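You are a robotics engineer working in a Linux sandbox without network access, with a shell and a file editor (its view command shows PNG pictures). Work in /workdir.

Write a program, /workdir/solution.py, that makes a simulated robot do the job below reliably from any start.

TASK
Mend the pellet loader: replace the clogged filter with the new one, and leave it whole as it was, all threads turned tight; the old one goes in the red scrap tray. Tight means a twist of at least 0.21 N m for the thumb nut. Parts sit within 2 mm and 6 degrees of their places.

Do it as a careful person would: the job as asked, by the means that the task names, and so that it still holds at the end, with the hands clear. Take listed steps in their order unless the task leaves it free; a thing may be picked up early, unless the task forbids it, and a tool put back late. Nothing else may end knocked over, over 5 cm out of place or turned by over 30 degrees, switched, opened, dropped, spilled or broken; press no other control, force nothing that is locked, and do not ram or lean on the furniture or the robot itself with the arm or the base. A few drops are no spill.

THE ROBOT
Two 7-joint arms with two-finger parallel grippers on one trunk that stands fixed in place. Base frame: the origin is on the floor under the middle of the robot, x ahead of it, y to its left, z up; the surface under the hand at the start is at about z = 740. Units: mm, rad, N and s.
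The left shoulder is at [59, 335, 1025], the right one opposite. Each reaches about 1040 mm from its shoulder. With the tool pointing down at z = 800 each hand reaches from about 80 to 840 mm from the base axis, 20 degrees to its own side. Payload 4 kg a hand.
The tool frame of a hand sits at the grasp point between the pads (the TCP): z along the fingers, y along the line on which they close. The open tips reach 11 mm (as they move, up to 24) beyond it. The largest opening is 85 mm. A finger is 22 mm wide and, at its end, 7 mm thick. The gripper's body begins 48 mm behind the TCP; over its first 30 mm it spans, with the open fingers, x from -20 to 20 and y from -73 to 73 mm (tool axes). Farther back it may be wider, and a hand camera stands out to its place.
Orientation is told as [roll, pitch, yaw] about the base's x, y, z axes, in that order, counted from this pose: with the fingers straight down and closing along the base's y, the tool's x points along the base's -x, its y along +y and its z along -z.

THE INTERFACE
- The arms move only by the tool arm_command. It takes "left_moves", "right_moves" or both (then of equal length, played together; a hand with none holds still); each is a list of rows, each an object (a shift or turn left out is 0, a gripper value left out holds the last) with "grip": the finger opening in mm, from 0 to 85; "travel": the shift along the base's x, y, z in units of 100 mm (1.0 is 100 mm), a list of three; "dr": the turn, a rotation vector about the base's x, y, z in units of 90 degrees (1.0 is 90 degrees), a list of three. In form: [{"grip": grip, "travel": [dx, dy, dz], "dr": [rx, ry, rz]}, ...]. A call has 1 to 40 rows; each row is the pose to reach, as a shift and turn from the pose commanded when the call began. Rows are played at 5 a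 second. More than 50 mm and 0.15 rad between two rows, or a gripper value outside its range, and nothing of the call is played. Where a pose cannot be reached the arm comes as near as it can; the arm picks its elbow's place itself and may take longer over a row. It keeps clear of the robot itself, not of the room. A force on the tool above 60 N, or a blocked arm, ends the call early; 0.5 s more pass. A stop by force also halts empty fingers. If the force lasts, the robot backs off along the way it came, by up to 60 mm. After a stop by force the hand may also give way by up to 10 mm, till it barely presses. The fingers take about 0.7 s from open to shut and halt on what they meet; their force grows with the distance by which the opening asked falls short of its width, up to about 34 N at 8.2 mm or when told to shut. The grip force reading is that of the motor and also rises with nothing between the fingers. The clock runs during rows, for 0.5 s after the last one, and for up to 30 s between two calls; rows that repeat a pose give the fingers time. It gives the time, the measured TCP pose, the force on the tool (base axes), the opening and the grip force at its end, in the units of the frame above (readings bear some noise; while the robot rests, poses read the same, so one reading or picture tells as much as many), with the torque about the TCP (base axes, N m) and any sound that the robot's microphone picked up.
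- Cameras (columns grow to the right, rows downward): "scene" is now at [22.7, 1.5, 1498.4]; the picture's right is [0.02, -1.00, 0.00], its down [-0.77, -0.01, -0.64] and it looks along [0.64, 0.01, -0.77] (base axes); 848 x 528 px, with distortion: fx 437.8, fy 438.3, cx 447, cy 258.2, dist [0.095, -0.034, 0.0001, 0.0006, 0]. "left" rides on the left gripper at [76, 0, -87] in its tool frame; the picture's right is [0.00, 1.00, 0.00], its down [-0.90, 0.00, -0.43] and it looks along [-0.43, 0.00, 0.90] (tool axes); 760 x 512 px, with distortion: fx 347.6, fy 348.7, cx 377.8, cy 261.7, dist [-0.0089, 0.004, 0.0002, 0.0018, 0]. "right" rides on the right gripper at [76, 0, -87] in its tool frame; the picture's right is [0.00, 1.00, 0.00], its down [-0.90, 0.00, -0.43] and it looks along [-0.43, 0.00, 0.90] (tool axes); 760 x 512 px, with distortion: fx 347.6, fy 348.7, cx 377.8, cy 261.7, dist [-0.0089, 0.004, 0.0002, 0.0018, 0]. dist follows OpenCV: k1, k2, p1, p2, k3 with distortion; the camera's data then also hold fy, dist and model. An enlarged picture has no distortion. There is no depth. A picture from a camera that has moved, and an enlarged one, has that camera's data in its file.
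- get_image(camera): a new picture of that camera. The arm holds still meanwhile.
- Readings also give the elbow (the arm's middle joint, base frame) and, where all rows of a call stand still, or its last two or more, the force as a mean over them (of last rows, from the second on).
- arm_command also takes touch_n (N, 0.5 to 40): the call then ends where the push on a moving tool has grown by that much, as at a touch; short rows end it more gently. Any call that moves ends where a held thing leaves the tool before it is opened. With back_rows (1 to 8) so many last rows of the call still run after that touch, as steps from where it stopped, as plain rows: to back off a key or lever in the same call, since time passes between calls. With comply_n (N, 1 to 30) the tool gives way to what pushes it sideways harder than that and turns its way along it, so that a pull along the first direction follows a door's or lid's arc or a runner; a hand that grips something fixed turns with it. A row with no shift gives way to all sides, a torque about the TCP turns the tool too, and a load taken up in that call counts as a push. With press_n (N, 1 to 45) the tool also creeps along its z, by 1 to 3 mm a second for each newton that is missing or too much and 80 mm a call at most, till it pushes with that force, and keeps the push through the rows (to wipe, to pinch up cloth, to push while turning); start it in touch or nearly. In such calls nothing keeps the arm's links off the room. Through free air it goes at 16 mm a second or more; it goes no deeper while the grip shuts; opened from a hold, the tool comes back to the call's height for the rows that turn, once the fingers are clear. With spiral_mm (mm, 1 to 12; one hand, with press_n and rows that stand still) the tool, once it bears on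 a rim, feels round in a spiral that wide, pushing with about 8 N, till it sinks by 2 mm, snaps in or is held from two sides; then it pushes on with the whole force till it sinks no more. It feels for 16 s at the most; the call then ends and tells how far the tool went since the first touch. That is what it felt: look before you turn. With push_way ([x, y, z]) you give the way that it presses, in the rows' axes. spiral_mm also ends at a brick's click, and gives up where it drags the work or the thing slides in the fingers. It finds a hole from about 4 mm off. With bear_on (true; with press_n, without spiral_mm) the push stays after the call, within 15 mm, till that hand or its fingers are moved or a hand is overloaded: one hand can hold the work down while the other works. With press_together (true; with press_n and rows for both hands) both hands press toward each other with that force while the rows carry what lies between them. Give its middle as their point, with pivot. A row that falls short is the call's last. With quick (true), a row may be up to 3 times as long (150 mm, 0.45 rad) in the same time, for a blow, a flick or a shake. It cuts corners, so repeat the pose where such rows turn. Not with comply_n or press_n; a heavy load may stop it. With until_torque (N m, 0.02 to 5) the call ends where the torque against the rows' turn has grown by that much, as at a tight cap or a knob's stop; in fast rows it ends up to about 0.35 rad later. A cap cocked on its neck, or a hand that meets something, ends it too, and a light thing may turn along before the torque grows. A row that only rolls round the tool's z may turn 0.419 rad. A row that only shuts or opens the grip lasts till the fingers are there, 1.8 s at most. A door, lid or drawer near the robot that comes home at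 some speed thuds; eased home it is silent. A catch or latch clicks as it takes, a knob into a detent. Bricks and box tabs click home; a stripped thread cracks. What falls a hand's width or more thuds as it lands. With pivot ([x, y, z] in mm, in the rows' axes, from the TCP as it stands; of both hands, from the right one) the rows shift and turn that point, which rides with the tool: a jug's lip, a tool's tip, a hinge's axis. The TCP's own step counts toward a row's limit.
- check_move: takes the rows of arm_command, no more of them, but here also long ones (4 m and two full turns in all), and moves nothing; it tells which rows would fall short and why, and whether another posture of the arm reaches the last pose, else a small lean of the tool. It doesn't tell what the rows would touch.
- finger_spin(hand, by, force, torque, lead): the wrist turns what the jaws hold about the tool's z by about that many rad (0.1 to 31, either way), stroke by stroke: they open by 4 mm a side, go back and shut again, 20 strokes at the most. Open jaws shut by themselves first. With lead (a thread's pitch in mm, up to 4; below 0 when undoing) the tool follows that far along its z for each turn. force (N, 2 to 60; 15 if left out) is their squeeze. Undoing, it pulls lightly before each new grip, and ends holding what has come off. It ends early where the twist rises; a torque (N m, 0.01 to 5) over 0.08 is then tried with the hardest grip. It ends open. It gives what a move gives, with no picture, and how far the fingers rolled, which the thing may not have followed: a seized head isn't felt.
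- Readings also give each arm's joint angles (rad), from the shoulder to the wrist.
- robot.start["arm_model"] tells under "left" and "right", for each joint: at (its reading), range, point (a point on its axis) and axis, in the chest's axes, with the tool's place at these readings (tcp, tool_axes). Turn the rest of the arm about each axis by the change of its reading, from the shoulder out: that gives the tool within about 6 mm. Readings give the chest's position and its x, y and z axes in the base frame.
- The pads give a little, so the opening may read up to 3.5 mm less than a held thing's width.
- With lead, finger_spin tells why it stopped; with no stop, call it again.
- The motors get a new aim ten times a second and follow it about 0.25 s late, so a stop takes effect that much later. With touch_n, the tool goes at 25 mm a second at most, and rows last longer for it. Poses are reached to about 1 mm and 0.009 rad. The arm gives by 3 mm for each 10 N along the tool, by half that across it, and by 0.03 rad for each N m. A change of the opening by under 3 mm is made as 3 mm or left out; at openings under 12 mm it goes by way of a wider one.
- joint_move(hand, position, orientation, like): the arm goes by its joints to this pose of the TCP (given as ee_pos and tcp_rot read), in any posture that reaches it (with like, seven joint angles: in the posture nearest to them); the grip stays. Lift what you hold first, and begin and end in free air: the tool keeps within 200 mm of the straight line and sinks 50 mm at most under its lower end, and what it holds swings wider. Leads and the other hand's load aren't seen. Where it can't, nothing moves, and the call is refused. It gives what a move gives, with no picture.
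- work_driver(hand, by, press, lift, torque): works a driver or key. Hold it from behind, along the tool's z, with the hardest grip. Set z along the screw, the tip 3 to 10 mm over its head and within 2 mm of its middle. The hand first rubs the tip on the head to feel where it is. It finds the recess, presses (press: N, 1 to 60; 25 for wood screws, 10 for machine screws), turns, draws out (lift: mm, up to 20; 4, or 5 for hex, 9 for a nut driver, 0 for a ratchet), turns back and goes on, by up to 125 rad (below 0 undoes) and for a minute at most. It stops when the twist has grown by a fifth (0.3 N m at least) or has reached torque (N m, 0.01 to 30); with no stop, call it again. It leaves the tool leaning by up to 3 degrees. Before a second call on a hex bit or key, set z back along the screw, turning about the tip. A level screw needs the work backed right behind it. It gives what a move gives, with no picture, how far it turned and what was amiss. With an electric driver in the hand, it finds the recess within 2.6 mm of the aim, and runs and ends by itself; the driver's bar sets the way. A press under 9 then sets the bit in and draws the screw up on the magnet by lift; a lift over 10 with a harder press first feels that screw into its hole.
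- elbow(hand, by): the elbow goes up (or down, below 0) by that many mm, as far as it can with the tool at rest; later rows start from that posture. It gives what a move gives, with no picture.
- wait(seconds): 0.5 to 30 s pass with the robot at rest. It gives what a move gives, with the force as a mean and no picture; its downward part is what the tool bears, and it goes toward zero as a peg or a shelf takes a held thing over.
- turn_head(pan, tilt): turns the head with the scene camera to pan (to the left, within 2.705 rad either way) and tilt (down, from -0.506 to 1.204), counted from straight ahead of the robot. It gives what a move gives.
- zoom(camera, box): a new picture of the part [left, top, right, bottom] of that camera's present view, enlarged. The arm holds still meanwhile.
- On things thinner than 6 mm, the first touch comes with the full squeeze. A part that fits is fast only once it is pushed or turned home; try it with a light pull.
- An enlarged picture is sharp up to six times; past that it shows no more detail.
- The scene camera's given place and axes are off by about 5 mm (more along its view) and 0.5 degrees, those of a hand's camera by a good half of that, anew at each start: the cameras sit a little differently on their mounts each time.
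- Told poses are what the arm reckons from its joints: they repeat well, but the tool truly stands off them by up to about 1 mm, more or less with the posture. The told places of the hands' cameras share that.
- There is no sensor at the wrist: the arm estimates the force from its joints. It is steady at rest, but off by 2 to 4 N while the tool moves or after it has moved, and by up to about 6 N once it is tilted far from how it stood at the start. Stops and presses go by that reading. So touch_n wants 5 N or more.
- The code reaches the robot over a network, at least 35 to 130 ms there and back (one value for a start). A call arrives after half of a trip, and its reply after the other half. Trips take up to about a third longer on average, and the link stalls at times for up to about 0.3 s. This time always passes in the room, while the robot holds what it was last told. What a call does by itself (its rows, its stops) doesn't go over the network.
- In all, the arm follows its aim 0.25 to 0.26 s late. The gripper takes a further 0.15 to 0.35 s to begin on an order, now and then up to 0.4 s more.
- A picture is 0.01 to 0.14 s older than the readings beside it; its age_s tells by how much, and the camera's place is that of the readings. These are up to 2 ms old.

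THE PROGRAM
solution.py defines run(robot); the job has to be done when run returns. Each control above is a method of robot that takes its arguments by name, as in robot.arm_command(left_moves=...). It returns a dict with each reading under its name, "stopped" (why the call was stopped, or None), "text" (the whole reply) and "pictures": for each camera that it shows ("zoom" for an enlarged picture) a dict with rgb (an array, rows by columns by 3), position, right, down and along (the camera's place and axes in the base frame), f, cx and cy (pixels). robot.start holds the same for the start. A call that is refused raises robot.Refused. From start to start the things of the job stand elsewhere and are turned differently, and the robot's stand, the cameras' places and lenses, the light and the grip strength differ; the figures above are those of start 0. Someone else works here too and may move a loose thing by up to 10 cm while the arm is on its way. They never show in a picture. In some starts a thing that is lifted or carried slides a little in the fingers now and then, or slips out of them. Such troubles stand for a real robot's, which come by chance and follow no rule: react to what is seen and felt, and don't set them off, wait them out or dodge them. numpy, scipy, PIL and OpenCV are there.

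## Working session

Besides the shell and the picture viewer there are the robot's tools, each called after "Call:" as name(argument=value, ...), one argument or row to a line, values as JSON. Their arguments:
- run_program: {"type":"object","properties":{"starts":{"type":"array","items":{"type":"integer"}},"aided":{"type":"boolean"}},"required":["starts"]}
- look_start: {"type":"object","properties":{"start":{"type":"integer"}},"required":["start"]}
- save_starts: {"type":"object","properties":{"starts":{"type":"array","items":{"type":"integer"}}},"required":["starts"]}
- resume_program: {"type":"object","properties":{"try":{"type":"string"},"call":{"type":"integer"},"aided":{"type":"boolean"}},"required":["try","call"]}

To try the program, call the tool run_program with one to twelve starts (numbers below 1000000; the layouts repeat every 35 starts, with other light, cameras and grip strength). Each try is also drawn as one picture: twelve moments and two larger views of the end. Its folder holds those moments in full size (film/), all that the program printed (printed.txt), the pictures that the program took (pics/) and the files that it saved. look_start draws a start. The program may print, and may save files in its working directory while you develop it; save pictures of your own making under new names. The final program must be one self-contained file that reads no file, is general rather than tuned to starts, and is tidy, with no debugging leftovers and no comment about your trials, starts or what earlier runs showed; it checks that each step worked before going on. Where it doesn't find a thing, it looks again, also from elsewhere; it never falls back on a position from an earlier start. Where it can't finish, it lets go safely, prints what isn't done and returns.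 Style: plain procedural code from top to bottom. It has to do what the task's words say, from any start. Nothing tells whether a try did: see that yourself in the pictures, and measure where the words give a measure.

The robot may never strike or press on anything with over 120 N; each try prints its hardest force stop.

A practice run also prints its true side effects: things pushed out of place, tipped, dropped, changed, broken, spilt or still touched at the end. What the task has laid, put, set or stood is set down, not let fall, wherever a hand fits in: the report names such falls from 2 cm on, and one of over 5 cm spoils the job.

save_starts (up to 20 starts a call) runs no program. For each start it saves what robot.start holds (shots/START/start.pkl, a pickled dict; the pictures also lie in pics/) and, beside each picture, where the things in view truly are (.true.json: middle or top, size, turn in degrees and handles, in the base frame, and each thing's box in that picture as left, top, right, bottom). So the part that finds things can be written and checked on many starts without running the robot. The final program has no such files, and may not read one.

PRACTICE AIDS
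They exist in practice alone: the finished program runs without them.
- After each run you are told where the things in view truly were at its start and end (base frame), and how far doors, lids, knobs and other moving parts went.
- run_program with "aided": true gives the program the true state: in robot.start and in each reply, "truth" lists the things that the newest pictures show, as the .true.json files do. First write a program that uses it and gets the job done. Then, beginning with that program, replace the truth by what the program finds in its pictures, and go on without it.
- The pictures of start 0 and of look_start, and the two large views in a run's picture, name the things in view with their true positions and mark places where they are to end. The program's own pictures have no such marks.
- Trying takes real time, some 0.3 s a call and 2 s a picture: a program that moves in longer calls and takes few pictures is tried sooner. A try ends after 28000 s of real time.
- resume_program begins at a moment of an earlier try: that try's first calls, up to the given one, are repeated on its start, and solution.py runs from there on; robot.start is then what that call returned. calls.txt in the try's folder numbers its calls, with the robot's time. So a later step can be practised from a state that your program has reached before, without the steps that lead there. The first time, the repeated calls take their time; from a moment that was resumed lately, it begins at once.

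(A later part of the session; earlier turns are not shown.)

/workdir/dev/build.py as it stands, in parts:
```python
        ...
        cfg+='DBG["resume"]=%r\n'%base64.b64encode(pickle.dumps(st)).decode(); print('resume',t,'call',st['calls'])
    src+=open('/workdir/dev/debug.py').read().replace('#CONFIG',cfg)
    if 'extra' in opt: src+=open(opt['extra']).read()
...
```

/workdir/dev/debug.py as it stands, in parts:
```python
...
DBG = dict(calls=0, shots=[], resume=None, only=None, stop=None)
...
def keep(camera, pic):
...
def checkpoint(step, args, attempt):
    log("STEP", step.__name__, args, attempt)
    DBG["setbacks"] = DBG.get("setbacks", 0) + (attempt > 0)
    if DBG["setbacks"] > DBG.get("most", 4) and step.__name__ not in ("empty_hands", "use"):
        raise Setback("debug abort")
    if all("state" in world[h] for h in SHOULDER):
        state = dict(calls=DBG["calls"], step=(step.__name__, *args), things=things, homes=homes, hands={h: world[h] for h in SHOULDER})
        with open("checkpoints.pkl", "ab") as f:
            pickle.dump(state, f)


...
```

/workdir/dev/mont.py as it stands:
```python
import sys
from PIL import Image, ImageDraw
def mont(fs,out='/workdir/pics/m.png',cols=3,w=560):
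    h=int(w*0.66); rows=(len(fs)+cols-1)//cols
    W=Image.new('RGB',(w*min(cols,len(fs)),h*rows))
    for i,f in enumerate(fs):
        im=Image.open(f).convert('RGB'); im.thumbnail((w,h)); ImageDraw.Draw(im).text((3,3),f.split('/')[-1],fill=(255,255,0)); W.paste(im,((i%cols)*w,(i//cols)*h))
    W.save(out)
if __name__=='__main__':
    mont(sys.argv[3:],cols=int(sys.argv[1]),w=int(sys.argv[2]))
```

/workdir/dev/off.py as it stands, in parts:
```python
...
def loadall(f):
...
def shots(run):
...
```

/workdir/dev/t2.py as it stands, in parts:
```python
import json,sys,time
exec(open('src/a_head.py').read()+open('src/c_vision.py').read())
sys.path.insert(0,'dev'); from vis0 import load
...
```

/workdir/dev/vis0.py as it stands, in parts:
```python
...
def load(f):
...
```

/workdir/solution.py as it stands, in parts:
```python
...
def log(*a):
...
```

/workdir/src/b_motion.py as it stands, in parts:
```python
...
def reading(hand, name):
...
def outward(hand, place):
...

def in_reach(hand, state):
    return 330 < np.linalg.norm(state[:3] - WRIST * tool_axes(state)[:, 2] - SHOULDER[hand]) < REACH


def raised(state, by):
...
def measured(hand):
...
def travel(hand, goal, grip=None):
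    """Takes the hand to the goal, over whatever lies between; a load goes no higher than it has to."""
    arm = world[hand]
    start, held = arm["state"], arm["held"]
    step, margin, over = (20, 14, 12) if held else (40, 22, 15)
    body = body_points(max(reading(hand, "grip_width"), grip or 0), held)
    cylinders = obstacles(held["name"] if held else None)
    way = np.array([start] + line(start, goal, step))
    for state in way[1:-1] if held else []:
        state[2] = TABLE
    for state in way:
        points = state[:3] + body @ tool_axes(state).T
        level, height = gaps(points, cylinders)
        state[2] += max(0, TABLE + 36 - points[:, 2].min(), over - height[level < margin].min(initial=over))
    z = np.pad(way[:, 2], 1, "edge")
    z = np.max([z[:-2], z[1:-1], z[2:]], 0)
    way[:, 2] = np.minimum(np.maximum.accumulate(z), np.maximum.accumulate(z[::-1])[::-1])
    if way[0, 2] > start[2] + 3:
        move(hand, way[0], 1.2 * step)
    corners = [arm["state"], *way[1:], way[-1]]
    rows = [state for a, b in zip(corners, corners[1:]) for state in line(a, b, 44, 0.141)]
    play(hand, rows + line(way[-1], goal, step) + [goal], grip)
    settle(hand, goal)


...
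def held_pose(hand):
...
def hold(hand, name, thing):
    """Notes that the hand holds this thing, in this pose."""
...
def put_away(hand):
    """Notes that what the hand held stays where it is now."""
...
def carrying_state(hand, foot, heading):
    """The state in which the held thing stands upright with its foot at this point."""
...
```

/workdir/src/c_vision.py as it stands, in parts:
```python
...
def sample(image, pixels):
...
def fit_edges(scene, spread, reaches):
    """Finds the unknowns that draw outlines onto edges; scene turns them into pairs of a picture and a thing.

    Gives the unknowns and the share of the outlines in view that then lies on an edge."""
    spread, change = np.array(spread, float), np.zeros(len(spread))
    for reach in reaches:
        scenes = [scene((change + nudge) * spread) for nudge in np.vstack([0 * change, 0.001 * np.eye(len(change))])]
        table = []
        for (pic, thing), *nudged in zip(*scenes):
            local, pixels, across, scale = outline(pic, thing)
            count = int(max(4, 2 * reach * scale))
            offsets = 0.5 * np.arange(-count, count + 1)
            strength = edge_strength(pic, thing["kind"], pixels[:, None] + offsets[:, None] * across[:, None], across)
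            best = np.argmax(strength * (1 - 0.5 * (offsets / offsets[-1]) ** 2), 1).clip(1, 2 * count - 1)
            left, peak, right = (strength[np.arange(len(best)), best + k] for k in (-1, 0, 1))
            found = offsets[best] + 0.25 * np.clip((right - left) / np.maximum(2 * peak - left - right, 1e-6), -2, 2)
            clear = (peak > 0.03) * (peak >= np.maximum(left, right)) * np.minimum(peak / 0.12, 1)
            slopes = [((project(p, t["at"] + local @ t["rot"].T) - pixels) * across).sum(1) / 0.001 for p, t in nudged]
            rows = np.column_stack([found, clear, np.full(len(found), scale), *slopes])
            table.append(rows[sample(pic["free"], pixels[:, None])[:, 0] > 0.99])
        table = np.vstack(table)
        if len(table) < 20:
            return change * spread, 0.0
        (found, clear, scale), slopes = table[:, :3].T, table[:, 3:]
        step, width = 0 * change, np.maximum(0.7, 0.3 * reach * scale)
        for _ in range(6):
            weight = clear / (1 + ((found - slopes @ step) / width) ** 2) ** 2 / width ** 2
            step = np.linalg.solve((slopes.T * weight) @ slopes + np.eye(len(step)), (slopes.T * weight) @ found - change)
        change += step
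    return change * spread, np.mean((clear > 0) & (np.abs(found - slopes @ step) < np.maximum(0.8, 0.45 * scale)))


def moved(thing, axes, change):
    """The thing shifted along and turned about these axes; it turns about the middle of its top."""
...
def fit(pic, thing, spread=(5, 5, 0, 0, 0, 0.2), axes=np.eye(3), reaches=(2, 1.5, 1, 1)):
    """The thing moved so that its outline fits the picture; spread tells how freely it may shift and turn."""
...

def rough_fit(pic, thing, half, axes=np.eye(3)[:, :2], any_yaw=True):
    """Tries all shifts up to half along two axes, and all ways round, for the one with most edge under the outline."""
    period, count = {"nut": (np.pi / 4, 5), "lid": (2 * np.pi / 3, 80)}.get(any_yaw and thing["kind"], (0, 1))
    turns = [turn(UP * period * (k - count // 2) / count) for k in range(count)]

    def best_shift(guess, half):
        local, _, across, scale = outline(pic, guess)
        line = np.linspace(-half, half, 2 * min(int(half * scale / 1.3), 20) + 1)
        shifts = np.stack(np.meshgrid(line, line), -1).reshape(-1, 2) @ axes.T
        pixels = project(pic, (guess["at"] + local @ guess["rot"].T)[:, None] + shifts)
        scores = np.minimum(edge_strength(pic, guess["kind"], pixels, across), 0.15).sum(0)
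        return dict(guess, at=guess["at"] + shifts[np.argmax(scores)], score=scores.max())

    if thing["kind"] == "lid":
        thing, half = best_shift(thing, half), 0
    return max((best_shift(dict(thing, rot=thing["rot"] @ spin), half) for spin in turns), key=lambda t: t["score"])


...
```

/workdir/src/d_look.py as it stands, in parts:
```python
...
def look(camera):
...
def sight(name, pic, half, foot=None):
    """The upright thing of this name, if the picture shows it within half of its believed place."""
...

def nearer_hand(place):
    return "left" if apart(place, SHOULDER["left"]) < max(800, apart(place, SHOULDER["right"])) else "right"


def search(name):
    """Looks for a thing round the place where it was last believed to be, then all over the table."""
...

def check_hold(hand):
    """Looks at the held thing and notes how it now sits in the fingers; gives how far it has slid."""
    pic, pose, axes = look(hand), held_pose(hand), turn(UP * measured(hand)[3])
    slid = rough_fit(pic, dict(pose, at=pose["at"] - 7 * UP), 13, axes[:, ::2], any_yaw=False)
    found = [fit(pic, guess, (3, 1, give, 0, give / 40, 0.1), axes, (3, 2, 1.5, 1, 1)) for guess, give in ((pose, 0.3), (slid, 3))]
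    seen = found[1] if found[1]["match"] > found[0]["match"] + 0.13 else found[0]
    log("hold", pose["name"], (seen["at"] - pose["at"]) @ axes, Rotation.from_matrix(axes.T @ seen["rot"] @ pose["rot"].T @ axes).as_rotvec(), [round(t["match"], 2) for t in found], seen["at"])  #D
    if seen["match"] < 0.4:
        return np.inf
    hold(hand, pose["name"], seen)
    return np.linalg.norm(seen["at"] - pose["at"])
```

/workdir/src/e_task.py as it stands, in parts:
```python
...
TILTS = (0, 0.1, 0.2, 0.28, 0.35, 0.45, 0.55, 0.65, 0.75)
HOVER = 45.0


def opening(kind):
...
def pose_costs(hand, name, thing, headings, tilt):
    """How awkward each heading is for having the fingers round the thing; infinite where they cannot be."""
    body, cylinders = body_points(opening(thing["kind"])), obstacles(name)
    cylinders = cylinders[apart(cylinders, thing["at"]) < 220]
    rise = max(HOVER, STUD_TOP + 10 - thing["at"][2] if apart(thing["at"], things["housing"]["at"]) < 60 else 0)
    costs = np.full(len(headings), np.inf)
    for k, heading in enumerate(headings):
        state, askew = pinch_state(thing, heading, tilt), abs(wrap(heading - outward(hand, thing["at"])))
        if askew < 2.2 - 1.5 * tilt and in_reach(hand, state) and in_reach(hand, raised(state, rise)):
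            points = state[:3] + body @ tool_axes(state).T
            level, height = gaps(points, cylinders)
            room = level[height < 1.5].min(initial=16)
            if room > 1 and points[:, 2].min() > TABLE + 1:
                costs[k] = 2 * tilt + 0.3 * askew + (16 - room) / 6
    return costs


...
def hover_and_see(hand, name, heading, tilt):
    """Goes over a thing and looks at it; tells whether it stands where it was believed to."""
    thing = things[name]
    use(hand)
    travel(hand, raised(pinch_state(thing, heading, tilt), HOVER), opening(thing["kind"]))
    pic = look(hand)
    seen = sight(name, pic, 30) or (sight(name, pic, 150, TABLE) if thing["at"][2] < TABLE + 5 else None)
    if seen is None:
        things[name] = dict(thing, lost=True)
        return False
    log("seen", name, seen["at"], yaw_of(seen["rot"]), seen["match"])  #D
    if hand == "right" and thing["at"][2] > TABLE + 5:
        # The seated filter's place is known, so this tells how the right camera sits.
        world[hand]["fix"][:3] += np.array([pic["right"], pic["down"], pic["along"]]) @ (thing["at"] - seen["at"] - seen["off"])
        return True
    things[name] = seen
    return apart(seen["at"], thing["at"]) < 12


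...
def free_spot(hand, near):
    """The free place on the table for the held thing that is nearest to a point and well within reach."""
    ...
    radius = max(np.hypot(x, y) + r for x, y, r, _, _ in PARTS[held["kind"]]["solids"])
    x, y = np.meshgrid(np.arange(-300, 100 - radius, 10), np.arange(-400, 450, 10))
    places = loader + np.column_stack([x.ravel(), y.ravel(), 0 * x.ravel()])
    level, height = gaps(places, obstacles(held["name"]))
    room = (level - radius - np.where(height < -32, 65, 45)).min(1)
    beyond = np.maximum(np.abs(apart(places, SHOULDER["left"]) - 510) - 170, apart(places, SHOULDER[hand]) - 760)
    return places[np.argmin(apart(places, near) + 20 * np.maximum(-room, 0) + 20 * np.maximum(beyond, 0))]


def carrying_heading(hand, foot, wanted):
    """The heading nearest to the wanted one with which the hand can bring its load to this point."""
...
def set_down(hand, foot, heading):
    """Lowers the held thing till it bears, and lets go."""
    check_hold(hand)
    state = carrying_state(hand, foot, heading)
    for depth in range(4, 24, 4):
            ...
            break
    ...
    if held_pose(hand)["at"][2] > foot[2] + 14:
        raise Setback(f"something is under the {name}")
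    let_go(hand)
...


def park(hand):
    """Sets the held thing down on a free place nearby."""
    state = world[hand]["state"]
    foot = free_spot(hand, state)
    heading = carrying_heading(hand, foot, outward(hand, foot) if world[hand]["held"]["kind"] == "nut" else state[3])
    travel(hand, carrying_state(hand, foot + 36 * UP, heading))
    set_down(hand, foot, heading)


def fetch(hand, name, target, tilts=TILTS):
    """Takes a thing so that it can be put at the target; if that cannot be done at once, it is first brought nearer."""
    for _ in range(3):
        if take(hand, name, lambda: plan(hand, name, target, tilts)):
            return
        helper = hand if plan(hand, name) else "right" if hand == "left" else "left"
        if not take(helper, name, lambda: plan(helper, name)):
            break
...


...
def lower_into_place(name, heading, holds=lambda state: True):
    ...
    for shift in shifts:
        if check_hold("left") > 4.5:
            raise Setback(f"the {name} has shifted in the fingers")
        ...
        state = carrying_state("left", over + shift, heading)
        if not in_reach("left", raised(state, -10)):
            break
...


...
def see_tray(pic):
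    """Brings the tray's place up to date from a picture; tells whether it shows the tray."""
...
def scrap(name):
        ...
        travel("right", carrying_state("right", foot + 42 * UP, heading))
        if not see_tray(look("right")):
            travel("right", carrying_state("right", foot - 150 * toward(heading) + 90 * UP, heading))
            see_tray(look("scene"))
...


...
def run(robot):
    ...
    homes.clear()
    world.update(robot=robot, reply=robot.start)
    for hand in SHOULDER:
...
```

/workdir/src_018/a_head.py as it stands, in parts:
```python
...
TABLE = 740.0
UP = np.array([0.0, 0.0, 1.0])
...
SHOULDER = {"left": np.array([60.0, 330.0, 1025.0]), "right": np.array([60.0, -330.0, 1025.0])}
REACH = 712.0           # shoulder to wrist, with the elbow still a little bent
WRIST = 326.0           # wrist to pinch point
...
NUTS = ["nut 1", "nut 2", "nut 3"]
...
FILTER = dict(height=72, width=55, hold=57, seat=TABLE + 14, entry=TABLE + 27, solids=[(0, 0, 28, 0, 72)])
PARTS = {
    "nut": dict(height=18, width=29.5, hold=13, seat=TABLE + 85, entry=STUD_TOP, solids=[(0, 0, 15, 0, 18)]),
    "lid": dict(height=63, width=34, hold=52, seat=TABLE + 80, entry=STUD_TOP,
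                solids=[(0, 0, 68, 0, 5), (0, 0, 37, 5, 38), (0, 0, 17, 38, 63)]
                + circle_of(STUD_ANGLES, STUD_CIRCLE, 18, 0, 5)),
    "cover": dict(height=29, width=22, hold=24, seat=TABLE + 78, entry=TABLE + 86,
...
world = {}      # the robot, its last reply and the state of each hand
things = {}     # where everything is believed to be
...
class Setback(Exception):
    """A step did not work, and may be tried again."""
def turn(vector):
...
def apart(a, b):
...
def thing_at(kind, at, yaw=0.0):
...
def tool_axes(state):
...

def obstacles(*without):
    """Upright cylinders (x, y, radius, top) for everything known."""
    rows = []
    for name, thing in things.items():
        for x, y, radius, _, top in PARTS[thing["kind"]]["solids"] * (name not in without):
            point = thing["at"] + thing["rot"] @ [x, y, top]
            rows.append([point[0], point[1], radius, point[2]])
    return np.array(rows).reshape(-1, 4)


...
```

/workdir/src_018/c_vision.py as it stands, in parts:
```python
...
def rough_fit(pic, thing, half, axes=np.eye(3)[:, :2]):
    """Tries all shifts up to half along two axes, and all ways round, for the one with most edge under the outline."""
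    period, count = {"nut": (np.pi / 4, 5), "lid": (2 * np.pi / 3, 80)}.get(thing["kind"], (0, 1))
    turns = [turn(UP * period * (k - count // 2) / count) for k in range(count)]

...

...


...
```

```bash
cd /workdir; rm -rf src_018; cp -r src src_019
cat > dev/summ.py <<'E'
import sys,glob,re,numpy as np
num=lambda s:[float(x) for x in re.findall(r'-?\d+\.?\d*',s.replace('float64',''))]
M={}
for d in sorted(glob.glob(f'/workdir/runs/{sys.argv[1]}*')):
    print('==',d.split('/')[-1]); prev=''; T=[]; yaw=None
    for l in open(d+'/log.txt'):
        l=l.rstrip().replace('np.float64',''); w=l.split(); k=w[2]; show=False
        if k=='truth':
            m=re.search(r"'thumb nut', \[[^\]]*\], [\d.]+, (-?[\d.]+)",l); y=float(m.group(1)) if m else None
            if prev.split()[2]=='tighten' and y is not None and yaw is not None: T[-1]+=' %d°'%((yaw-y)%360)
            yaw=y
        if k=='STEP' and w[-1]!='0': show=True
        if k=='TEXT' or k=='settle' and '-s' in sys.argv: show=True
        kind=w[3] if len(w)>3 else ''
        if k in('seen','between','installed','rise','tray','calibrated') and 'old' not in w[-1]:
            m=float(w[-1]); M.setdefault((k,kind if k not in('tray','calibrated') else ''),[]).append(m); show|=m<.47
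        if k=='hold':
            v=num(l[l.index('['):]); M.setdefault((k,kind),[]).append(max(v[6:8])); show|=np.linalg.norm(v[:3])>3 or max(v[6:8])<.47
            if show and 'truth' in prev: print('     ',prev[prev.index('truth'):prev.index('hand')][:170])
        if k=='try': show=any(num(l[l.index('['):l.index(']')]))
        if k=='tighten': v=num(l[l.index('nut')+5:]); T.append('%.2f/%.2f n%d'%(sorted(v[1:-1])[-1]-max(v[0],v[-1],0),sorted(v[1:-1])[-2]-max(v[0],v[-1],0),len(v)-2))
        if k=='set': v=num(l[l.index('['):]); show=min(abs(v[2]-740),abs(v[2]-744))>1.6
        if show: print(l[:210])
        prev=l
    print('   tight',' | '.join(T))
print({' '.join(k):'%.2f-%.2f'%(min(v),np.median(v)) for k,v in M.items()})
E
python3 dev/summ.py 019
```

```text
== 019_start36
      truth [('thumb nut', [738.0, 299.0, 785.0], 776.0, -87.0, 0)] 
 115.7 #59 hold nut 1 [-0.78 -0.58 -0.01] [-0.   -0.    0.06] [(0.32), (0.45)] [738.47 298.82 776.32]
 276.2 #156 set down [510.16 198.41 745.99]
      truth [('new filter', [710.0, 151.0, 790.0], 754.0, -85.0, 0), ('filter cover', [709.0, 148.0, 852.0], 837.0, -94.0, 0)] 
 347.6 #205 hold cover [-0.47 -1.11 -5.13] [-0.    0.02 -0.  ] [(0.47), (0.81)] [707.84 147.78 837.27]
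 347.6 #205 STEP install ('cover',) 1
   tight 0.45/0.33 n3 8° | 0.61/0.55 n10 16° | 0.59/0.33 n6 7°
== 019_start37
   tight 0.48/0.39 n7 21° | 0.53/0.52 n11 15° | 0.50/0.42 n9 16°
== 019_start38
      truth [('thumb nut', [732.0, 241.0, 785.0], 776.0, -79.0, 0)] 
 122.1 #65 hold nut 1 [0.49 0.14 0.06] [-0.    0.   -0.15] [(0.35), (0.37)] [730.51 240.87 775.89]
   tight 0.71/0.57 n10 25° | 0.42/0.26 n3 7° | 0.54/0.35 n3 4°
== 019_start39
      truth [('thumb nut', [709.0, 150.0, 786.0], 776.0, -90.0, 0)] 
 110.0 #60 hold nut 1 [-1.21  0.21  0.  ] [-0.    0.    0.14] [(0.39), (0.36)] [709.36 149.56 776.57]
      truth [('thumb nut', [620.0, 169.0, 786.0], 777.0, -88.0, 0)] 
 172.7 #100 hold nut 2 [ 0.25 -0.86  0.01] [ 0.  -0.   0.2] [(0.37), (0.43)] [620.19 168.03 776.74]
      truth [('thumb nut', [532.0, -111.0, 785.0], 776.0, -145.0, 1)] 
 226.5 #128 hold nut 3 [ 0.84 -0.47 -0.01] [ 0.   -0.   -0.12] [(0.37), (0.4)] [ 531.49 -111.79  776.71]
   tight 0.63/0.52 n4 12° | 0.49/0.41 n4 13° | 0.59/0.46 n10 12°
== 019_start40
      truth [('thumb nut', [569.0, 209.0, 784.0], 775.0, -54.0, 0)] 
 132.5 #64 hold nut 1 [-0.25  0.93 -0.02] [-0.   -0.    0.07] [(0.31), (0.42)] [571.29 211.28 775.35]
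 309.0 #173 set down [480.98 280.24 738.21]
 383.8 #229 seen lid [350.24 184.8  740.  ] 0.010 0.441
   tight 0.62/0.50 n7 18° | 0.47/0.43 n9 15° | 0.51/0.46 n3 6°
== 019_start41
      truth [('thumb nut', [740.0, 331.0, 785.0], 776.0, -85.0, 0)] 
 113.0 #55 hold nut 1 [-0.22 -0.37  0.03] [ 0.    0.   -0.04] [(0.3), (0.34)] [740.61 330.1  776.35]
      truth [('thumb nut', [530.0, 91.0, 785.0], 776.0, 127.0, 1)] 
 256.0 #140 hold nut 3 [ 0.07 -0.17 -0.  ] [-0.    0.   -0.06] [(0.36), (0.41)] [530.    90.43 776.52]
      truth [('thumb nut', [740.0, 201.0, 855.0], 845.0, -84.0, 1)] 
 393.9 #246 hold nut 1 [1.95 0.82 2.16] [-0.   -0.04  0.03] [(0.6), (0.81)] [742.39 201.34 847.36]
 393.9 #246 STEP fasten ('nut 1',) 1
 398.6 #249 set down [741.09 330.06 741.97]
      truth [('thumb nut', [740.0, 201.0, 854.0], 845.0, -84.0, 1)] 
 412.4 #261 hold nut 1 [2.02 0.93 2.39] [-0.   -0.04  0.02] [(0.62), (0.8)] [742.22 201.72 847.19]
 412.4 #261 STEP fasten ('nut 1',) 2
 417.1 #264 set down [741.42 329.97 742.15]
   tight 0.57/0.50 n15 26° | 0.46/0.45 n26 24° | 0.55/0.38 n11 10°
== 019_start43
      truth [('thumb nut', [732.0, 241.0, 785.0], 776.0, -50.0, 1)] 
 126.2 #65 hold nut 1 [ 0.96  0.97 -0.04] [ 0.   -0.    0.05] [(0.36), (0.43)] [731.22 241.2  775.71]
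      truth [('thumb nut', [533.0, 210.0, 785.0], 776.0, -58.0, 0)] 
 194.8 #105 hold nut 2 [ 1.73  0.67 -0.1 ] [-0.  -0.   0.1] [(0.37), (0.41)] [532.49 210.36 775.52]
 303.8 #174 set down [449.86 180.07 737.86]
   tight 0.55/0.44 n10 28° | 0.46/0.37 n9 23° | 0.43/0.40 n6 13°
== 019_start44
   tight 0.53/0.38 n5 15° | 0.51/0.49 n9 13° | 0.61/0.54 n8 6°
== 019_start45
      truth [('thumb nut', [732.0, 312.0, 785.0], 776.0, -91.0, 0)] 
 137.4 #69 hold nut 1 [0.65 0.8  0.05] [-0.    0.   -0.02] [(0.34), (0.4)] [730.96 311.82 776.04]
      truth [('thumb nut', [582.0, 261.0, 785.0], 776.0, -89.0, 0)] 
 203.5 #109 hold nut 2 [ 1.21 -0.46  0.03] [ 0.    0.   -0.04] [(0.27), (0.34)] [581.17 260.54 776.75]
      truth [('thumb nut', [631.0, -9.0, 785.0], 775.0, 28.0, 4)] 
 286.2 #154 hold nut 3 [0.32 1.35 0.03] [-0.    0.    0.11] [(0.34), (0.31)] [630.94  -7.38 776.35]
      truth [('clogged filter', [750.0, -180.0, 822.0], 786.0, -131.0, 0), ('scrap tray', [750.0, -180.0, 757.0], 740.0, -90.0, 0)] 
 351.6 #200 hold old filter [ 2.86 -1.79  2.06] [-0.   -0.04 -0.  ] [(0.55), (0.79)] [ 753.28 -180.23  787.66]
 353.9 #201 set down [ 752.42 -179.41  746.38]
   tight 0.50/0.41 n22 74° | 0.45/0.41 n11 18° | 0.57/0.33 n3 10°
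== 019_start58
      truth [('thumb nut', [670.0, 218.0, 853.0], 844.0, -89.0, 1)] 
 495.1 #306 hold nut 2 [-2.07 -0.64 -2.31] [-0.    0.05  0.  ] [(0.55), (0.7)] [668.94 219.62 842.29]
 506.9 #316 try nut 2 [2. 0. 0.] [ 2.5  -0.03 -1.98] [-0.7  0.3  8.6]
   tight 0.38/0.25 n6 9° | 0.49/0.46 n3 6° | 0.76/0.37 n5 13° | 0.50/0.42 n4 9°
== 019_start65
 167.6 #93 TEXT ['stopped in row 19 (left hand): the held thing left the tool; the commanded pose is now the measured one'] [530.26 259.67 787.7   -0.15   0.  ] [-0.3 -0.6 -3. ] 0.0
 167.6 #93 STEP remove ('nut 2',) 1
 272.3 #154 set down [650.02 329.66 737.83]
   tight 0.40/0.38 n5 10° | 0.51/0.37 n7 10° | 0.56/0.45 n17 15°
== 019_start67
      truth [('thumb nut', [639.0, 171.0, 784.0], 775.0, -33.0, 0)] 
 100.9 #50 hold nut 1 [ -4.19   0.1  -13.84] [ 0.   -0.02 -0.1 ] [(0.31), (0.45)] [636.82 171.35 761.58]
 106.5 #54 set down [641.83 169.52 726.06]
      truth [('filter cover', [721.0, 220.0, 789.0], 775.0, -90.0, 0)] 
 261.4 #143 hold cover [-1.38  0.26 -3.63] [-0.    0.06  0.01] [(0.46), (0.6)] [719.98 220.37 771.28]
 264.5 #145 set down [721.8  219.39 737.21]
      truth [('new filter', [660.0, 0.0, 790.0], 754.0, -142.0, 0), ('housing lid', [672.0, 1.0, 874.0], 842.0, -85.0, 0)] 
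 351.7 #207 hold lid [-0.67 -0.11 -0.52] [ 0.   -0.01 -0.  ] [(0.35), (0.42)] [660.68  -0.48 843.59]
 351.7 #207 STEP install ('lid',) 1
      truth [('housing lid', [532.0, 271.0, 805.0], 774.0, -85.0, 0)] 
 357.6 #210 hold lid [-0.9  -0.34 -1.88] [ 0.    0.   -0.01] [(0.25), (0.43)] [519.98 269.97 773.73]
      truth [('new filter', [660.0, 0.0, 790.0], 754.0, -142.0, 0), ('housing lid', [673.0, 0.0, 876.0], 844.0, -90.0, 0)] 
 375.7 #223 hold lid [-0.11 -0.42 -0.01] [-0.  0. -0.] [(0.44), (0.44)] [661.15   0.02 844.39]
   tight 0.56/0.43 n6 15° | 0.52/0.45 n11 15° | 0.57/0.43 n10 17°
{'calibrated ': '0.48-0.55', 'seen nut': '0.52-0.71', 'rise nut': '0.50-0.70', 'hold nut': '0.34-0.72', 'seen lid': '0.44-0.63', 'between lid': '0.49-0.58', 'hold lid': '0.42-0.57', 'seen cover': '0.63-0.75', 'between cover': '0.68-0.79', 'hold cover': '0.60-0.78', 'seen old': '0.66-0.72', 'between old': '0.66-0.73', 'tray ': '0.57-0.79', 'hold old': '0.55-0.67', 'seen new': '0.53-0.74', 'between new': '0.55-0.80', 'hold new': '0.64-0.71', 'installed new': '0.49-0.63', 'installed cover': '0.63-0.69', 'installed lid': '0.58-0.64', 'between nut': '0.63-0.72'}
```

```bash
cd /workdir && python3 - <<'E'
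import json,glob
for s in range(35):
    T={}
    for c in ['scene','left','right']:
        for t in json.load(open(f'shots/{s}/pics/000_{c}.true.json'))['things']: T[t['name']]=t
    l=T.get('loader leaflet'); 
    print(s,T['housing lid']['centre'][:2],T['new filter']['centre'][:2],l and (l['centre'],l['size'],l['yaw']),[k for k in T if k not in('housing lid','new filter','thumb nut','red scrap tray','scrap tray','loader leaflet')]) if l else None
print(l, T['new filter'])
E
python3 dev/mont.py 5 380 $(for s in 1 2 3 5 6 8 9 12 15 17 19 21 23 25 27 30 31 32 33 34; do echo shots/$s/pics/000_scene.png; done)
```

```text
None {'name': 'new filter', 'centre': [572.0, 129.0, 776.0], 'size': [56.0, 56.0, 72.0], 'yaw': 105.0, 'tilt': 0, 'foot_top_z': [740.0, 812.0], 'box': [492, 273, 546, 325]}
```

View /workdir/pics/m.png

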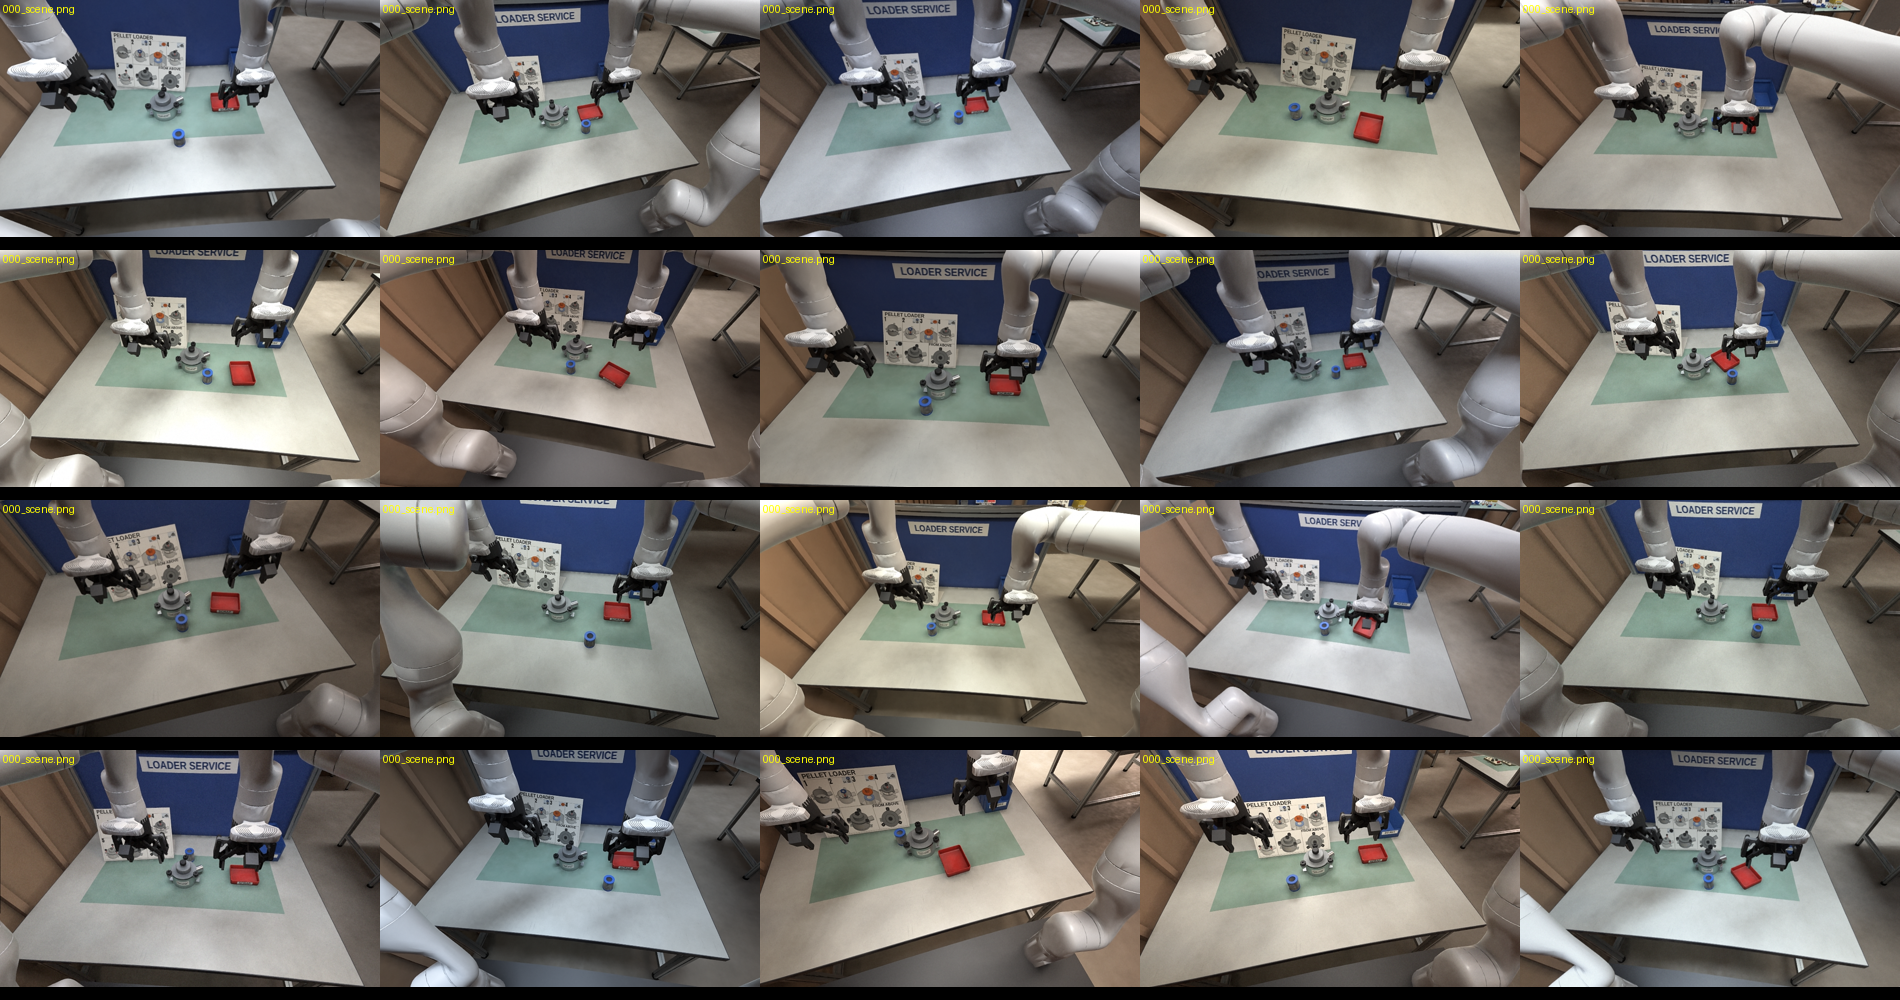

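```bash
cd /workdir && cat > dev/t8.py <<'E'
exec(open('/workdir/dev/off.py').read())
for d in sorted(glob.glob(f'/workdir/runs/{sys.argv[1]}*')):
    run=d.split('/')[-1]; last={}
    for s in loadall(d+'/shots.pkl'):
        for t in s['truth'] or []:
            if 'centre' not in t or t['foot_top_z'][0]>746: continue
            n=t['name']; c=np.array(t['centre'])
            if n=='thumb nut':
                bel=[v['at'] for k,v in s['things'].items() if k in NUTS]
                if bel and min(apart(c,b) for b in bel)>15 and not s.get('held'): print(run,s['n'],s['clock'],n,c,'hand',s['pose'][0] if 'pose' in s else None)
            else:
                k={'housing lid':'lid','filter cover':'cover','clogged filter':'old filter','scrap tray':'tray'}.get(n,n)
                if k in s['things'] and apart(c,s['things'][k]['at'])>30 and not s.get('held'): print(run,s['n'],s['clock'],n,c,s['things'][k]['at'],'hand',s['pose'][0] if 'pose' in s else None)
E
python3 dev/t8.py 019; python3 dev/t8.py 018; grep -A12 "TEXT" runs/019_start65/log.txt | cut -c1-200
```

```text
019_start36 182 315.3 new filter [449. 121. 776.] [512.01  70.48 740.  ] hand [512.    69.93 841.6 ]
019_start40 181 321.0 housing lid [364. 183. 771.] [421.38 149.6  740.  ] hand [711.03 150.4  855.71]
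019_start40 183 323.0 housing lid [364. 183. 771.] [421.38 149.6  740.  ] hand [710.53 150.5  810.41]
019_start40 195 337.5 housing lid [364. 183. 771.] [421.38 149.6  740.  ] hand [637.92 -53.23 845.48]
019_start40 199 345.8 housing lid [364. 183. 771.] [421.38 149.6  740.  ] hand [680.54 304.75 842.2 ]
019_start40 201 347.8 housing lid [364. 183. 771.] [421.38 149.6  740.  ] hand [682.7  316.65 797.  ]
019_start40 212 361.8 housing lid [364. 183. 771.] [421.38 149.6  740.  ] hand [711.94 149.92 855.5 ]
019_start40 214 364.8 housing lid [364. 183. 771.] [421.38 149.6  740.  ] hand [482.17 279.63 809.3 ]
019_start40 216 366.6 housing lid [364. 183. 771.] [421.38 149.6  740.  ] hand [482.57 279.43 763.7 ]
019_start40 227 380.7 housing lid [364. 183. 771.] [421.38 149.6  740.  ] hand [710.99 149.24 887.3 ]
019_start40 229 383.8 housing lid [364. 183. 771.] [421.38 149.6  740.  ] hand [421.2  149.03 836.9 ]
019_start44 322 537.8 thumb nut [453.  -9. 749.] hand [530.97  47.29 797.9 ]
019_start67 184 320.2 filter cover [663. 231. 755.] [721.18 218.61 740.  ] hand [721.47 218.84 808.5 ]
018_start22 30 66.2 new filter [767.   3. 776.] [818.39  78.4  739.55] hand [738.56 149.85 837.88]
018_start22 36 73.0 new filter [767.   3. 776.] [818.39  78.4  739.55] hand [738.2  149.75 843.79]
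018_start22 62 112.7 new filter [767.   3. 776.] [818.39  78.4  739.55] hand [738.65 288.43 797.8 ]
018_start22 65 117.3 new filter [767.   3. 776.] [818.39  78.4  739.55] hand [618.68 219.39 883.  ]
018_start22 77 143.1 new filter [767.   3. 776.] [818.39  78.4  739.55] hand [618.14 218.33 838.  ]
018_start22 83 149.2 new filter [767.   3. 776.] [818.39  78.4  739.55] hand [618.64 218.12 844.5 ]
018_start22 89 155.2 new filter [767.   3. 776.] [818.39  78.4  739.55] hand [618.54 218.32 844.3 ]
018_start22 100 174.3 new filter [767.   3. 776.] [818.39  78.4  739.55] hand [657.65 309.65 797.1 ]
018_start22 103 179.1 new filter [767.   3. 776.] [818.39  78.4  739.55] hand [617.46  80.66 882.8 ]
018_start22 115 205.7 new filter [767.   3. 776.] [818.39  78.4  739.55] hand [618.15  80.25 837.7 ]
018_start22 121 211.8 new filter [767.   3. 776.] [818.39  78.4  739.55] hand [618.15  79.85 844.5 ]
018_start22 133 234.6 new filter [767.   3. 776.] [818.39  78.4  739.55] hand [518.72  80.03 797.8 ]
018_start22 136 238.7 new filter [767.   3. 776.] [818.39  78.4  739.55] hand [658.06 149.47 917.  ]
018_start22 138 240.9 new filter [767.   3. 776.] [818.39  78.4  739.55] hand [658.76 149.47 871.6 ]
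018_start22 146 252.9 new filter [767.   3. 776.] [818.39  78.4  739.55] hand [438.7  239.24 836.9 ]
018_start22 149 256.9 new filter [767.   3. 776.] [818.39  78.4  739.55] hand [658.18 149.84 886.7 ]
018_start22 151 258.8 new filter [767.   3. 776.] [818.39  78.4  739.55] hand [658.38 148.74 841.2 ]
018_start22 159 269.9 new filter [767.   3. 776.] [818.39  78.4  739.55] hand [568.5  329.54 808.  ]
018_start22 163 278.4 new filter [767.   3. 776.] [818.39  78.4  739.55] hand [658.81 149.85 855.45]
018_start22 165 280.3 new filter [767.   3. 776.] [818.39  78.4  739.55] hand [659.24 149.87 810.76]
018_start22 174 293.1 new filter [767.   3. 776.] [818.39  78.4  739.55] hand [ 553.96 -113.88  844.46]
018_start22 178 301.8 new filter [767.   3. 776.] [818.39  78.4  739.55] hand [818.55  78.11 841.61]
 167.6 #93 TEXT ['stopped in row 19 (left hand): the held thing left the tool; the commanded pose is now the measured one'] [530.26 259.67 787.7   -0.15   0.  ] [-0.3 -0.6 -3. ] 0.0
 167.6 #93 STEP remove ('nut 2',) 1
 172.7 #98   truth [] hand [461.2  270.03 949.71  -0.15   0.4 ]
 172.7 #98   sight nut 2 [532.54 256.72 740.  ] 6.387 0.736
 172.7 #98 STEP remove ('nut 3',) 0
 176.3 #100   truth [('thumb nut', [620.0, 81.0, 834.0], 825.0, -90.0, 0)] hand [620.15  80.71 882.6    1.05   0.  ]
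 176.3 #100   sight nut 3 [620.24  80.82 825.  ] 0.149 0.736
 176.3 #100 seen nut 3 [620.24  80.82 825.  ] 0.399 0.736
 185.3 #105 loose [ 0.31  0.02 -0.02]
 202.9 #112   truth [('thumb nut', [620.0, 81.0, 840.0], 831.0, -9.0, 0)] hand [620.19  80.65 838.     1.05   0.  ]
 202.9 #112 rise nut 3 5.900 [-0.03 -0.09  6.67] 0.725
 214.5 #116 stroke 7.500 1.500 [ 0.4  3.3 -9.9] 30.0
 228.4 #121 stroke 7.500 4.900 [-0.7 -1.2 -0.9] 29.5
```

```bash
cd /workdir && python3 - <<'E'
p='src/a_head.py'; s=open(p).read()
s=s.replace('''def obstacles(*without):
    """Upright cylinders (x, y, radius, top) for everything known."""
    rows = []
    for name, thing in things.items():
        for x, y, radius, _, top in PARTS[thing["kind"]]["solids"] * (name not in without):
            point = thing["at"] + thing["rot"] @ [x, y, top]
            rows.append([point[0], point[1], radius, point[2]])
''','''def obstacles(*without, stray=0):
    """Upright cylinders (x, y, radius, top) for everything known; a loose filter gets wider by stray."""
    rows = []
    for name, thing in things.items():
        extra = stray * (PARTS[thing["kind"]] is FILTER and thing["at"][2] < TABLE + 8)
        for x, y, radius, _, top in PARTS[thing["kind"]]["solids"] * (name not in without):
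            point = thing["at"] + thing["rot"] @ [x, y, top]
            rows.append([point[0], point[1], radius + extra, point[2]])
''')
open(p,'w').write(s)

p='src/b_motion.py'; s=open(p).read()
s=s.replace('''cylinders = obstacles(held["name"] if held else None)''','''cylinders = obstacles(held["name"] if held else None, stray=100 * (apart(start, goal) > 30))''')
s=s.replace('''def in_reach(hand, state):
    return 330 < np.linalg.norm(state[:3] - WRIST * tool_axes(state)[:, 2] - SHOULDER[hand]) < REACH''','''def in_reach(hand, state, reach=REACH):
    return 330 < np.linalg.norm(state[:3] - WRIST * tool_axes(state)[:, 2] - SHOULDER[hand]) < reach''')
open(p,'w').write(s)

p='src/c_vision.py'; s=open(p).read()
s=s.replace('''        table = []
        for (pic''','''        table, total = [], 0
        for (pic''')
s=s.replace('''            table.append(rows[sample(pic["free"], pixels[:, None])[:, 0] > 0.99])
''','''            table.append(rows[sample(pic["free"], pixels[:, None])[:, 0] > 0.99])
            total += len(rows)
''')
s=s.replace('''    return change * spread, np.mean((clear > 0) & (np.abs(found - slopes @ step) < np.maximum(0.8, 0.45 * scale)))
''','''    on_edge = (clear > 0) & (np.abs(found - slopes @ step) < np.maximum(0.8, 0.45 * scale))
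    return change * spread, on_edge.sum() / max(len(on_edge), total / 2)
''')
s=s.replace(', any_yaw=True):','):').replace('.get(any_yaw and thing["kind"], (0, 1))','.get(thing["kind"], (0, 1))')
open(p,'w').write(s)

p='src/d_look.py'; s=open(p).read()
a=s.index('def check_hold')
s=s[:a]+'''def check_hold(hand, pic):
    """Notes how the held thing now sits in the fingers, and gives how far it has slid."""
    pose, axes = held_pose(hand), turn(UP * measured(hand)[3])
    firm = fit(pic, rough_fit(pic, pose, 2.5, axes[:, :2] * [1, 0.5]), (3, 1, 0.3, 0, 0.007, 0.1), axes)
    slid = fit(pic, rough_fit(pic, dict(pose, at=pose["at"] - 7 * UP), 12, axes[:, ::2]), (3, 1, 3, 0, 0.07, 0.1), axes)
    sunk = slid["at"][2] < pose["at"][2] - 1.5
    seen = slid if slid["match"] > firm["match"] + (0.12 if sunk or firm["match"] < 0.42 else 0.3) else firm
    log("hold", pose["name"], (seen["at"] - pose["at"]) @ axes, Rotation.from_matrix(axes.T @ seen["rot"] @ pose["rot"].T @ axes).as_rotvec(), [round(t["match"], 2) for t in (firm, slid)], seen["at"])  #D
    if seen["match"] < 0.4:
        return np.inf
    hold(hand, pose["name"], seen)
    return np.linalg.norm(seen["at"] - pose["at"])
'''
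s=s.replace('''def nearer_hand''','''def notice(pic, *without):
    """Notes where the picture shows that a loose thing on the table has been moved."""
    for name in [name for name in homes if name not in without]:
        thing = things[name]
        if thing["at"][2] < TABLE + 1 and apart(thing["at"], pic["position"]) < 400 and not thing.get("lost"):
            seen = sight(name, pic, 125)
            if seen and seen["match"] > 0.5 and apart(seen["at"], thing["at"]) > 15:
                log("NOTICE", name, thing["at"], seen["at"], seen["match"])  #D
                things[name] = seen


def nearer_hand''')
open(p,'w').write(s)

p='src/e_task.py'; s=open(p).read()
s=s.replace('''                costs[k] = 2 * tilt + 0.3 * askew + (16 - room) / 6
''','''                behind = max(0, points[:, 0].max() - things["housing"]["at"][0] - BACK)
                costs[k] = 2 * tilt + 0.3 * askew + (16 - room) / 6 + behind / 40
''')
s=s.replace('''HOVER = 45.0
''','''HOVER = 45.0
BACK = 170.0            # the table is free up to this far behind the loader's middle
''')
s=s.replace('''    pic = look(hand)
    seen = sight(name, pic, 30) or''','''    pic = look(hand)
    notice(pic, name)
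    seen = sight(name, pic, 30) or''')
s=s.replace('np.arange(-300, 100 - radius, 10)','np.arange(-300, BACK - 80 - radius, 10)')
s=s.replace('''    room = (level - radius - np.where(height < -32, 65, 45)).min(1)
''','''    room = (level - radius - np.where(height < -32, 65, 45)).min(1)
    for blocked in world["blocked"]:
        room = np.minimum(room, apart(places, blocked) - 2 * radius - 50)
''')
s=s.replace('''    check_hold(hand)
    state = carrying_state(hand, foot, heading)''','''    state = carrying_state(hand, foot, heading)''')
s=s.replace('''        raise Setback(f"something is under the {name}")''','''        world["blocked"].append(foot)
        raise Setback(f"something is under the {name}")''')
a=s.index('def park'); b=s.index('def fetch')
s=s[:a]+'''def park(hand):
    """Sets the held thing down on a free place nearby."""
    start, held = world[hand]["state"], world[hand]["held"]
    for _ in range(3):
        foot = free_spot(hand, start)
        heading = carrying_heading(hand, foot, outward(hand, foot) if held["kind"] == "nut" else start[3])
        travel(hand, carrying_state(hand, foot + 36 * UP, heading))
        pic = look(hand)
        check_hold(hand, pic)
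        notice(pic, held["name"])
        if apart(free_spot(hand, start), foot) < 15:
            break
    set_down(hand, foot, heading)


'''+s[b:]
s=s.replace('if check_hold("left") > 4.5:','if check_hold("left", look("left")) > 4.5:')
s=s.replace('if not in_reach("left", raised(state, -10)):','if not in_reach("left", state, REACH + 14):')
s=s.replace('''        if not see_tray(look("right")):
''','''        pic = look("right")
        check_hold("right", pic)
        if not see_tray(pic):
''')
s=s.replace('''world.update(robot=robot, reply=robot.start)''','''world.update(robot=robot, reply=robot.start, blocked=[])''')
open(p,'w').write(s)
E
cat > dev/drops.py <<'E'

import random
DBG["most"] = 30
_play = play
def play(hand, states, grip=None, quick=False):
    held = world[hand]["held"]
    if held and len(states) > 3 and DBG.get("carry") and DBG.get("dropped", {}).get(held["name"], 0) < DBG.get("again", 2):
        for k, st in enumerate(states):
            foot = st[:3] + tool_axes(st) @ held["at"]
            if k > 1 and foot[2] > TABLE + 20 and random.random() < DBG.get("hazard", 1 / 35):
                DBG.setdefault("dropped", {})[held["name"]] = DBG.get("dropped", {}).get(held["name"], 0) + 1
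                arm = world[hand]; real = world["robot"].arm_command
                def fake(**kw):
                    rows = kw[hand + "_moves"]; rows[k]["grip"] = PARTS[held["kind"]]["width"] + 8.0
                    return real(**kw)
                world["robot"].arm_command = fake
                _play(hand, states[:k + 2], grip, quick)
                del world["robot"].arm_command
                log("DROP", held["name"], foot, "r", apart(foot, things["housing"]["at"]))
                try:
                    _play(hand, [arm["state"]] * 2)
                    if reading(hand, "grip_width") > 0: _play(hand, [raised(arm["state"], 30)] * 2)
                finally:
                    name = put_away(hand); things[name] = dict(thing_at(held["kind"], foot), lost=True)
                    r = world["robot"].get_image(camera=hand); r2 = world["robot"].get_image(camera="scene")
                    tn = {"nut": "thumb nut", "lid": "housing lid", "cover": "filter cover", "old filter": "clogged filter"}.get(held["kind"], held["kind"])
                    keep(hand, r["pictures"][hand]); keep("scene", r2["pictures"]["scene"])
                    c = [t for t in r["truth"] + r2["truth"] if t["name"] == tn and "centre" in t]
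                    t = min(c, key=lambda t: apart(t["centre"], foot)) if c else None
                    log("LANDED", name, t and (t["centre"], t["foot_top_z"], "tilt", t["tilt"], "moved", round(apart(t["centre"], foot))))
                raise Setback("dropped")
    return _play(hand, states, grip, quick)
_travel = travel
def travel(hand, goal, grip=None):
    DBG["carry"] = True
    try: return _travel(hand, goal, grip)
    finally: DBG["carry"] = False
E
python3 - <<'E'
p='/workdir/dev/debug.py'; s=open(p).read()
s=s.replace('''DBG["setbacks"] > DBG.get("most", 4) and''','''(DBG["setbacks"] > DBG.get("most", 4) or attempt > DBG.get("tries", 3)) and''')
open(p,'w').write(s)
p='/workdir/dev/summ.py'; s=open(p).read()
s=s.replace("if k=='TEXT' or","if k in('TEXT','NOTICE','DROP','LANDED') or")
open(p,'w').write(s)
E
python3 dev/build.py extra=dev/drops.py
```

```text
1337 lines
```

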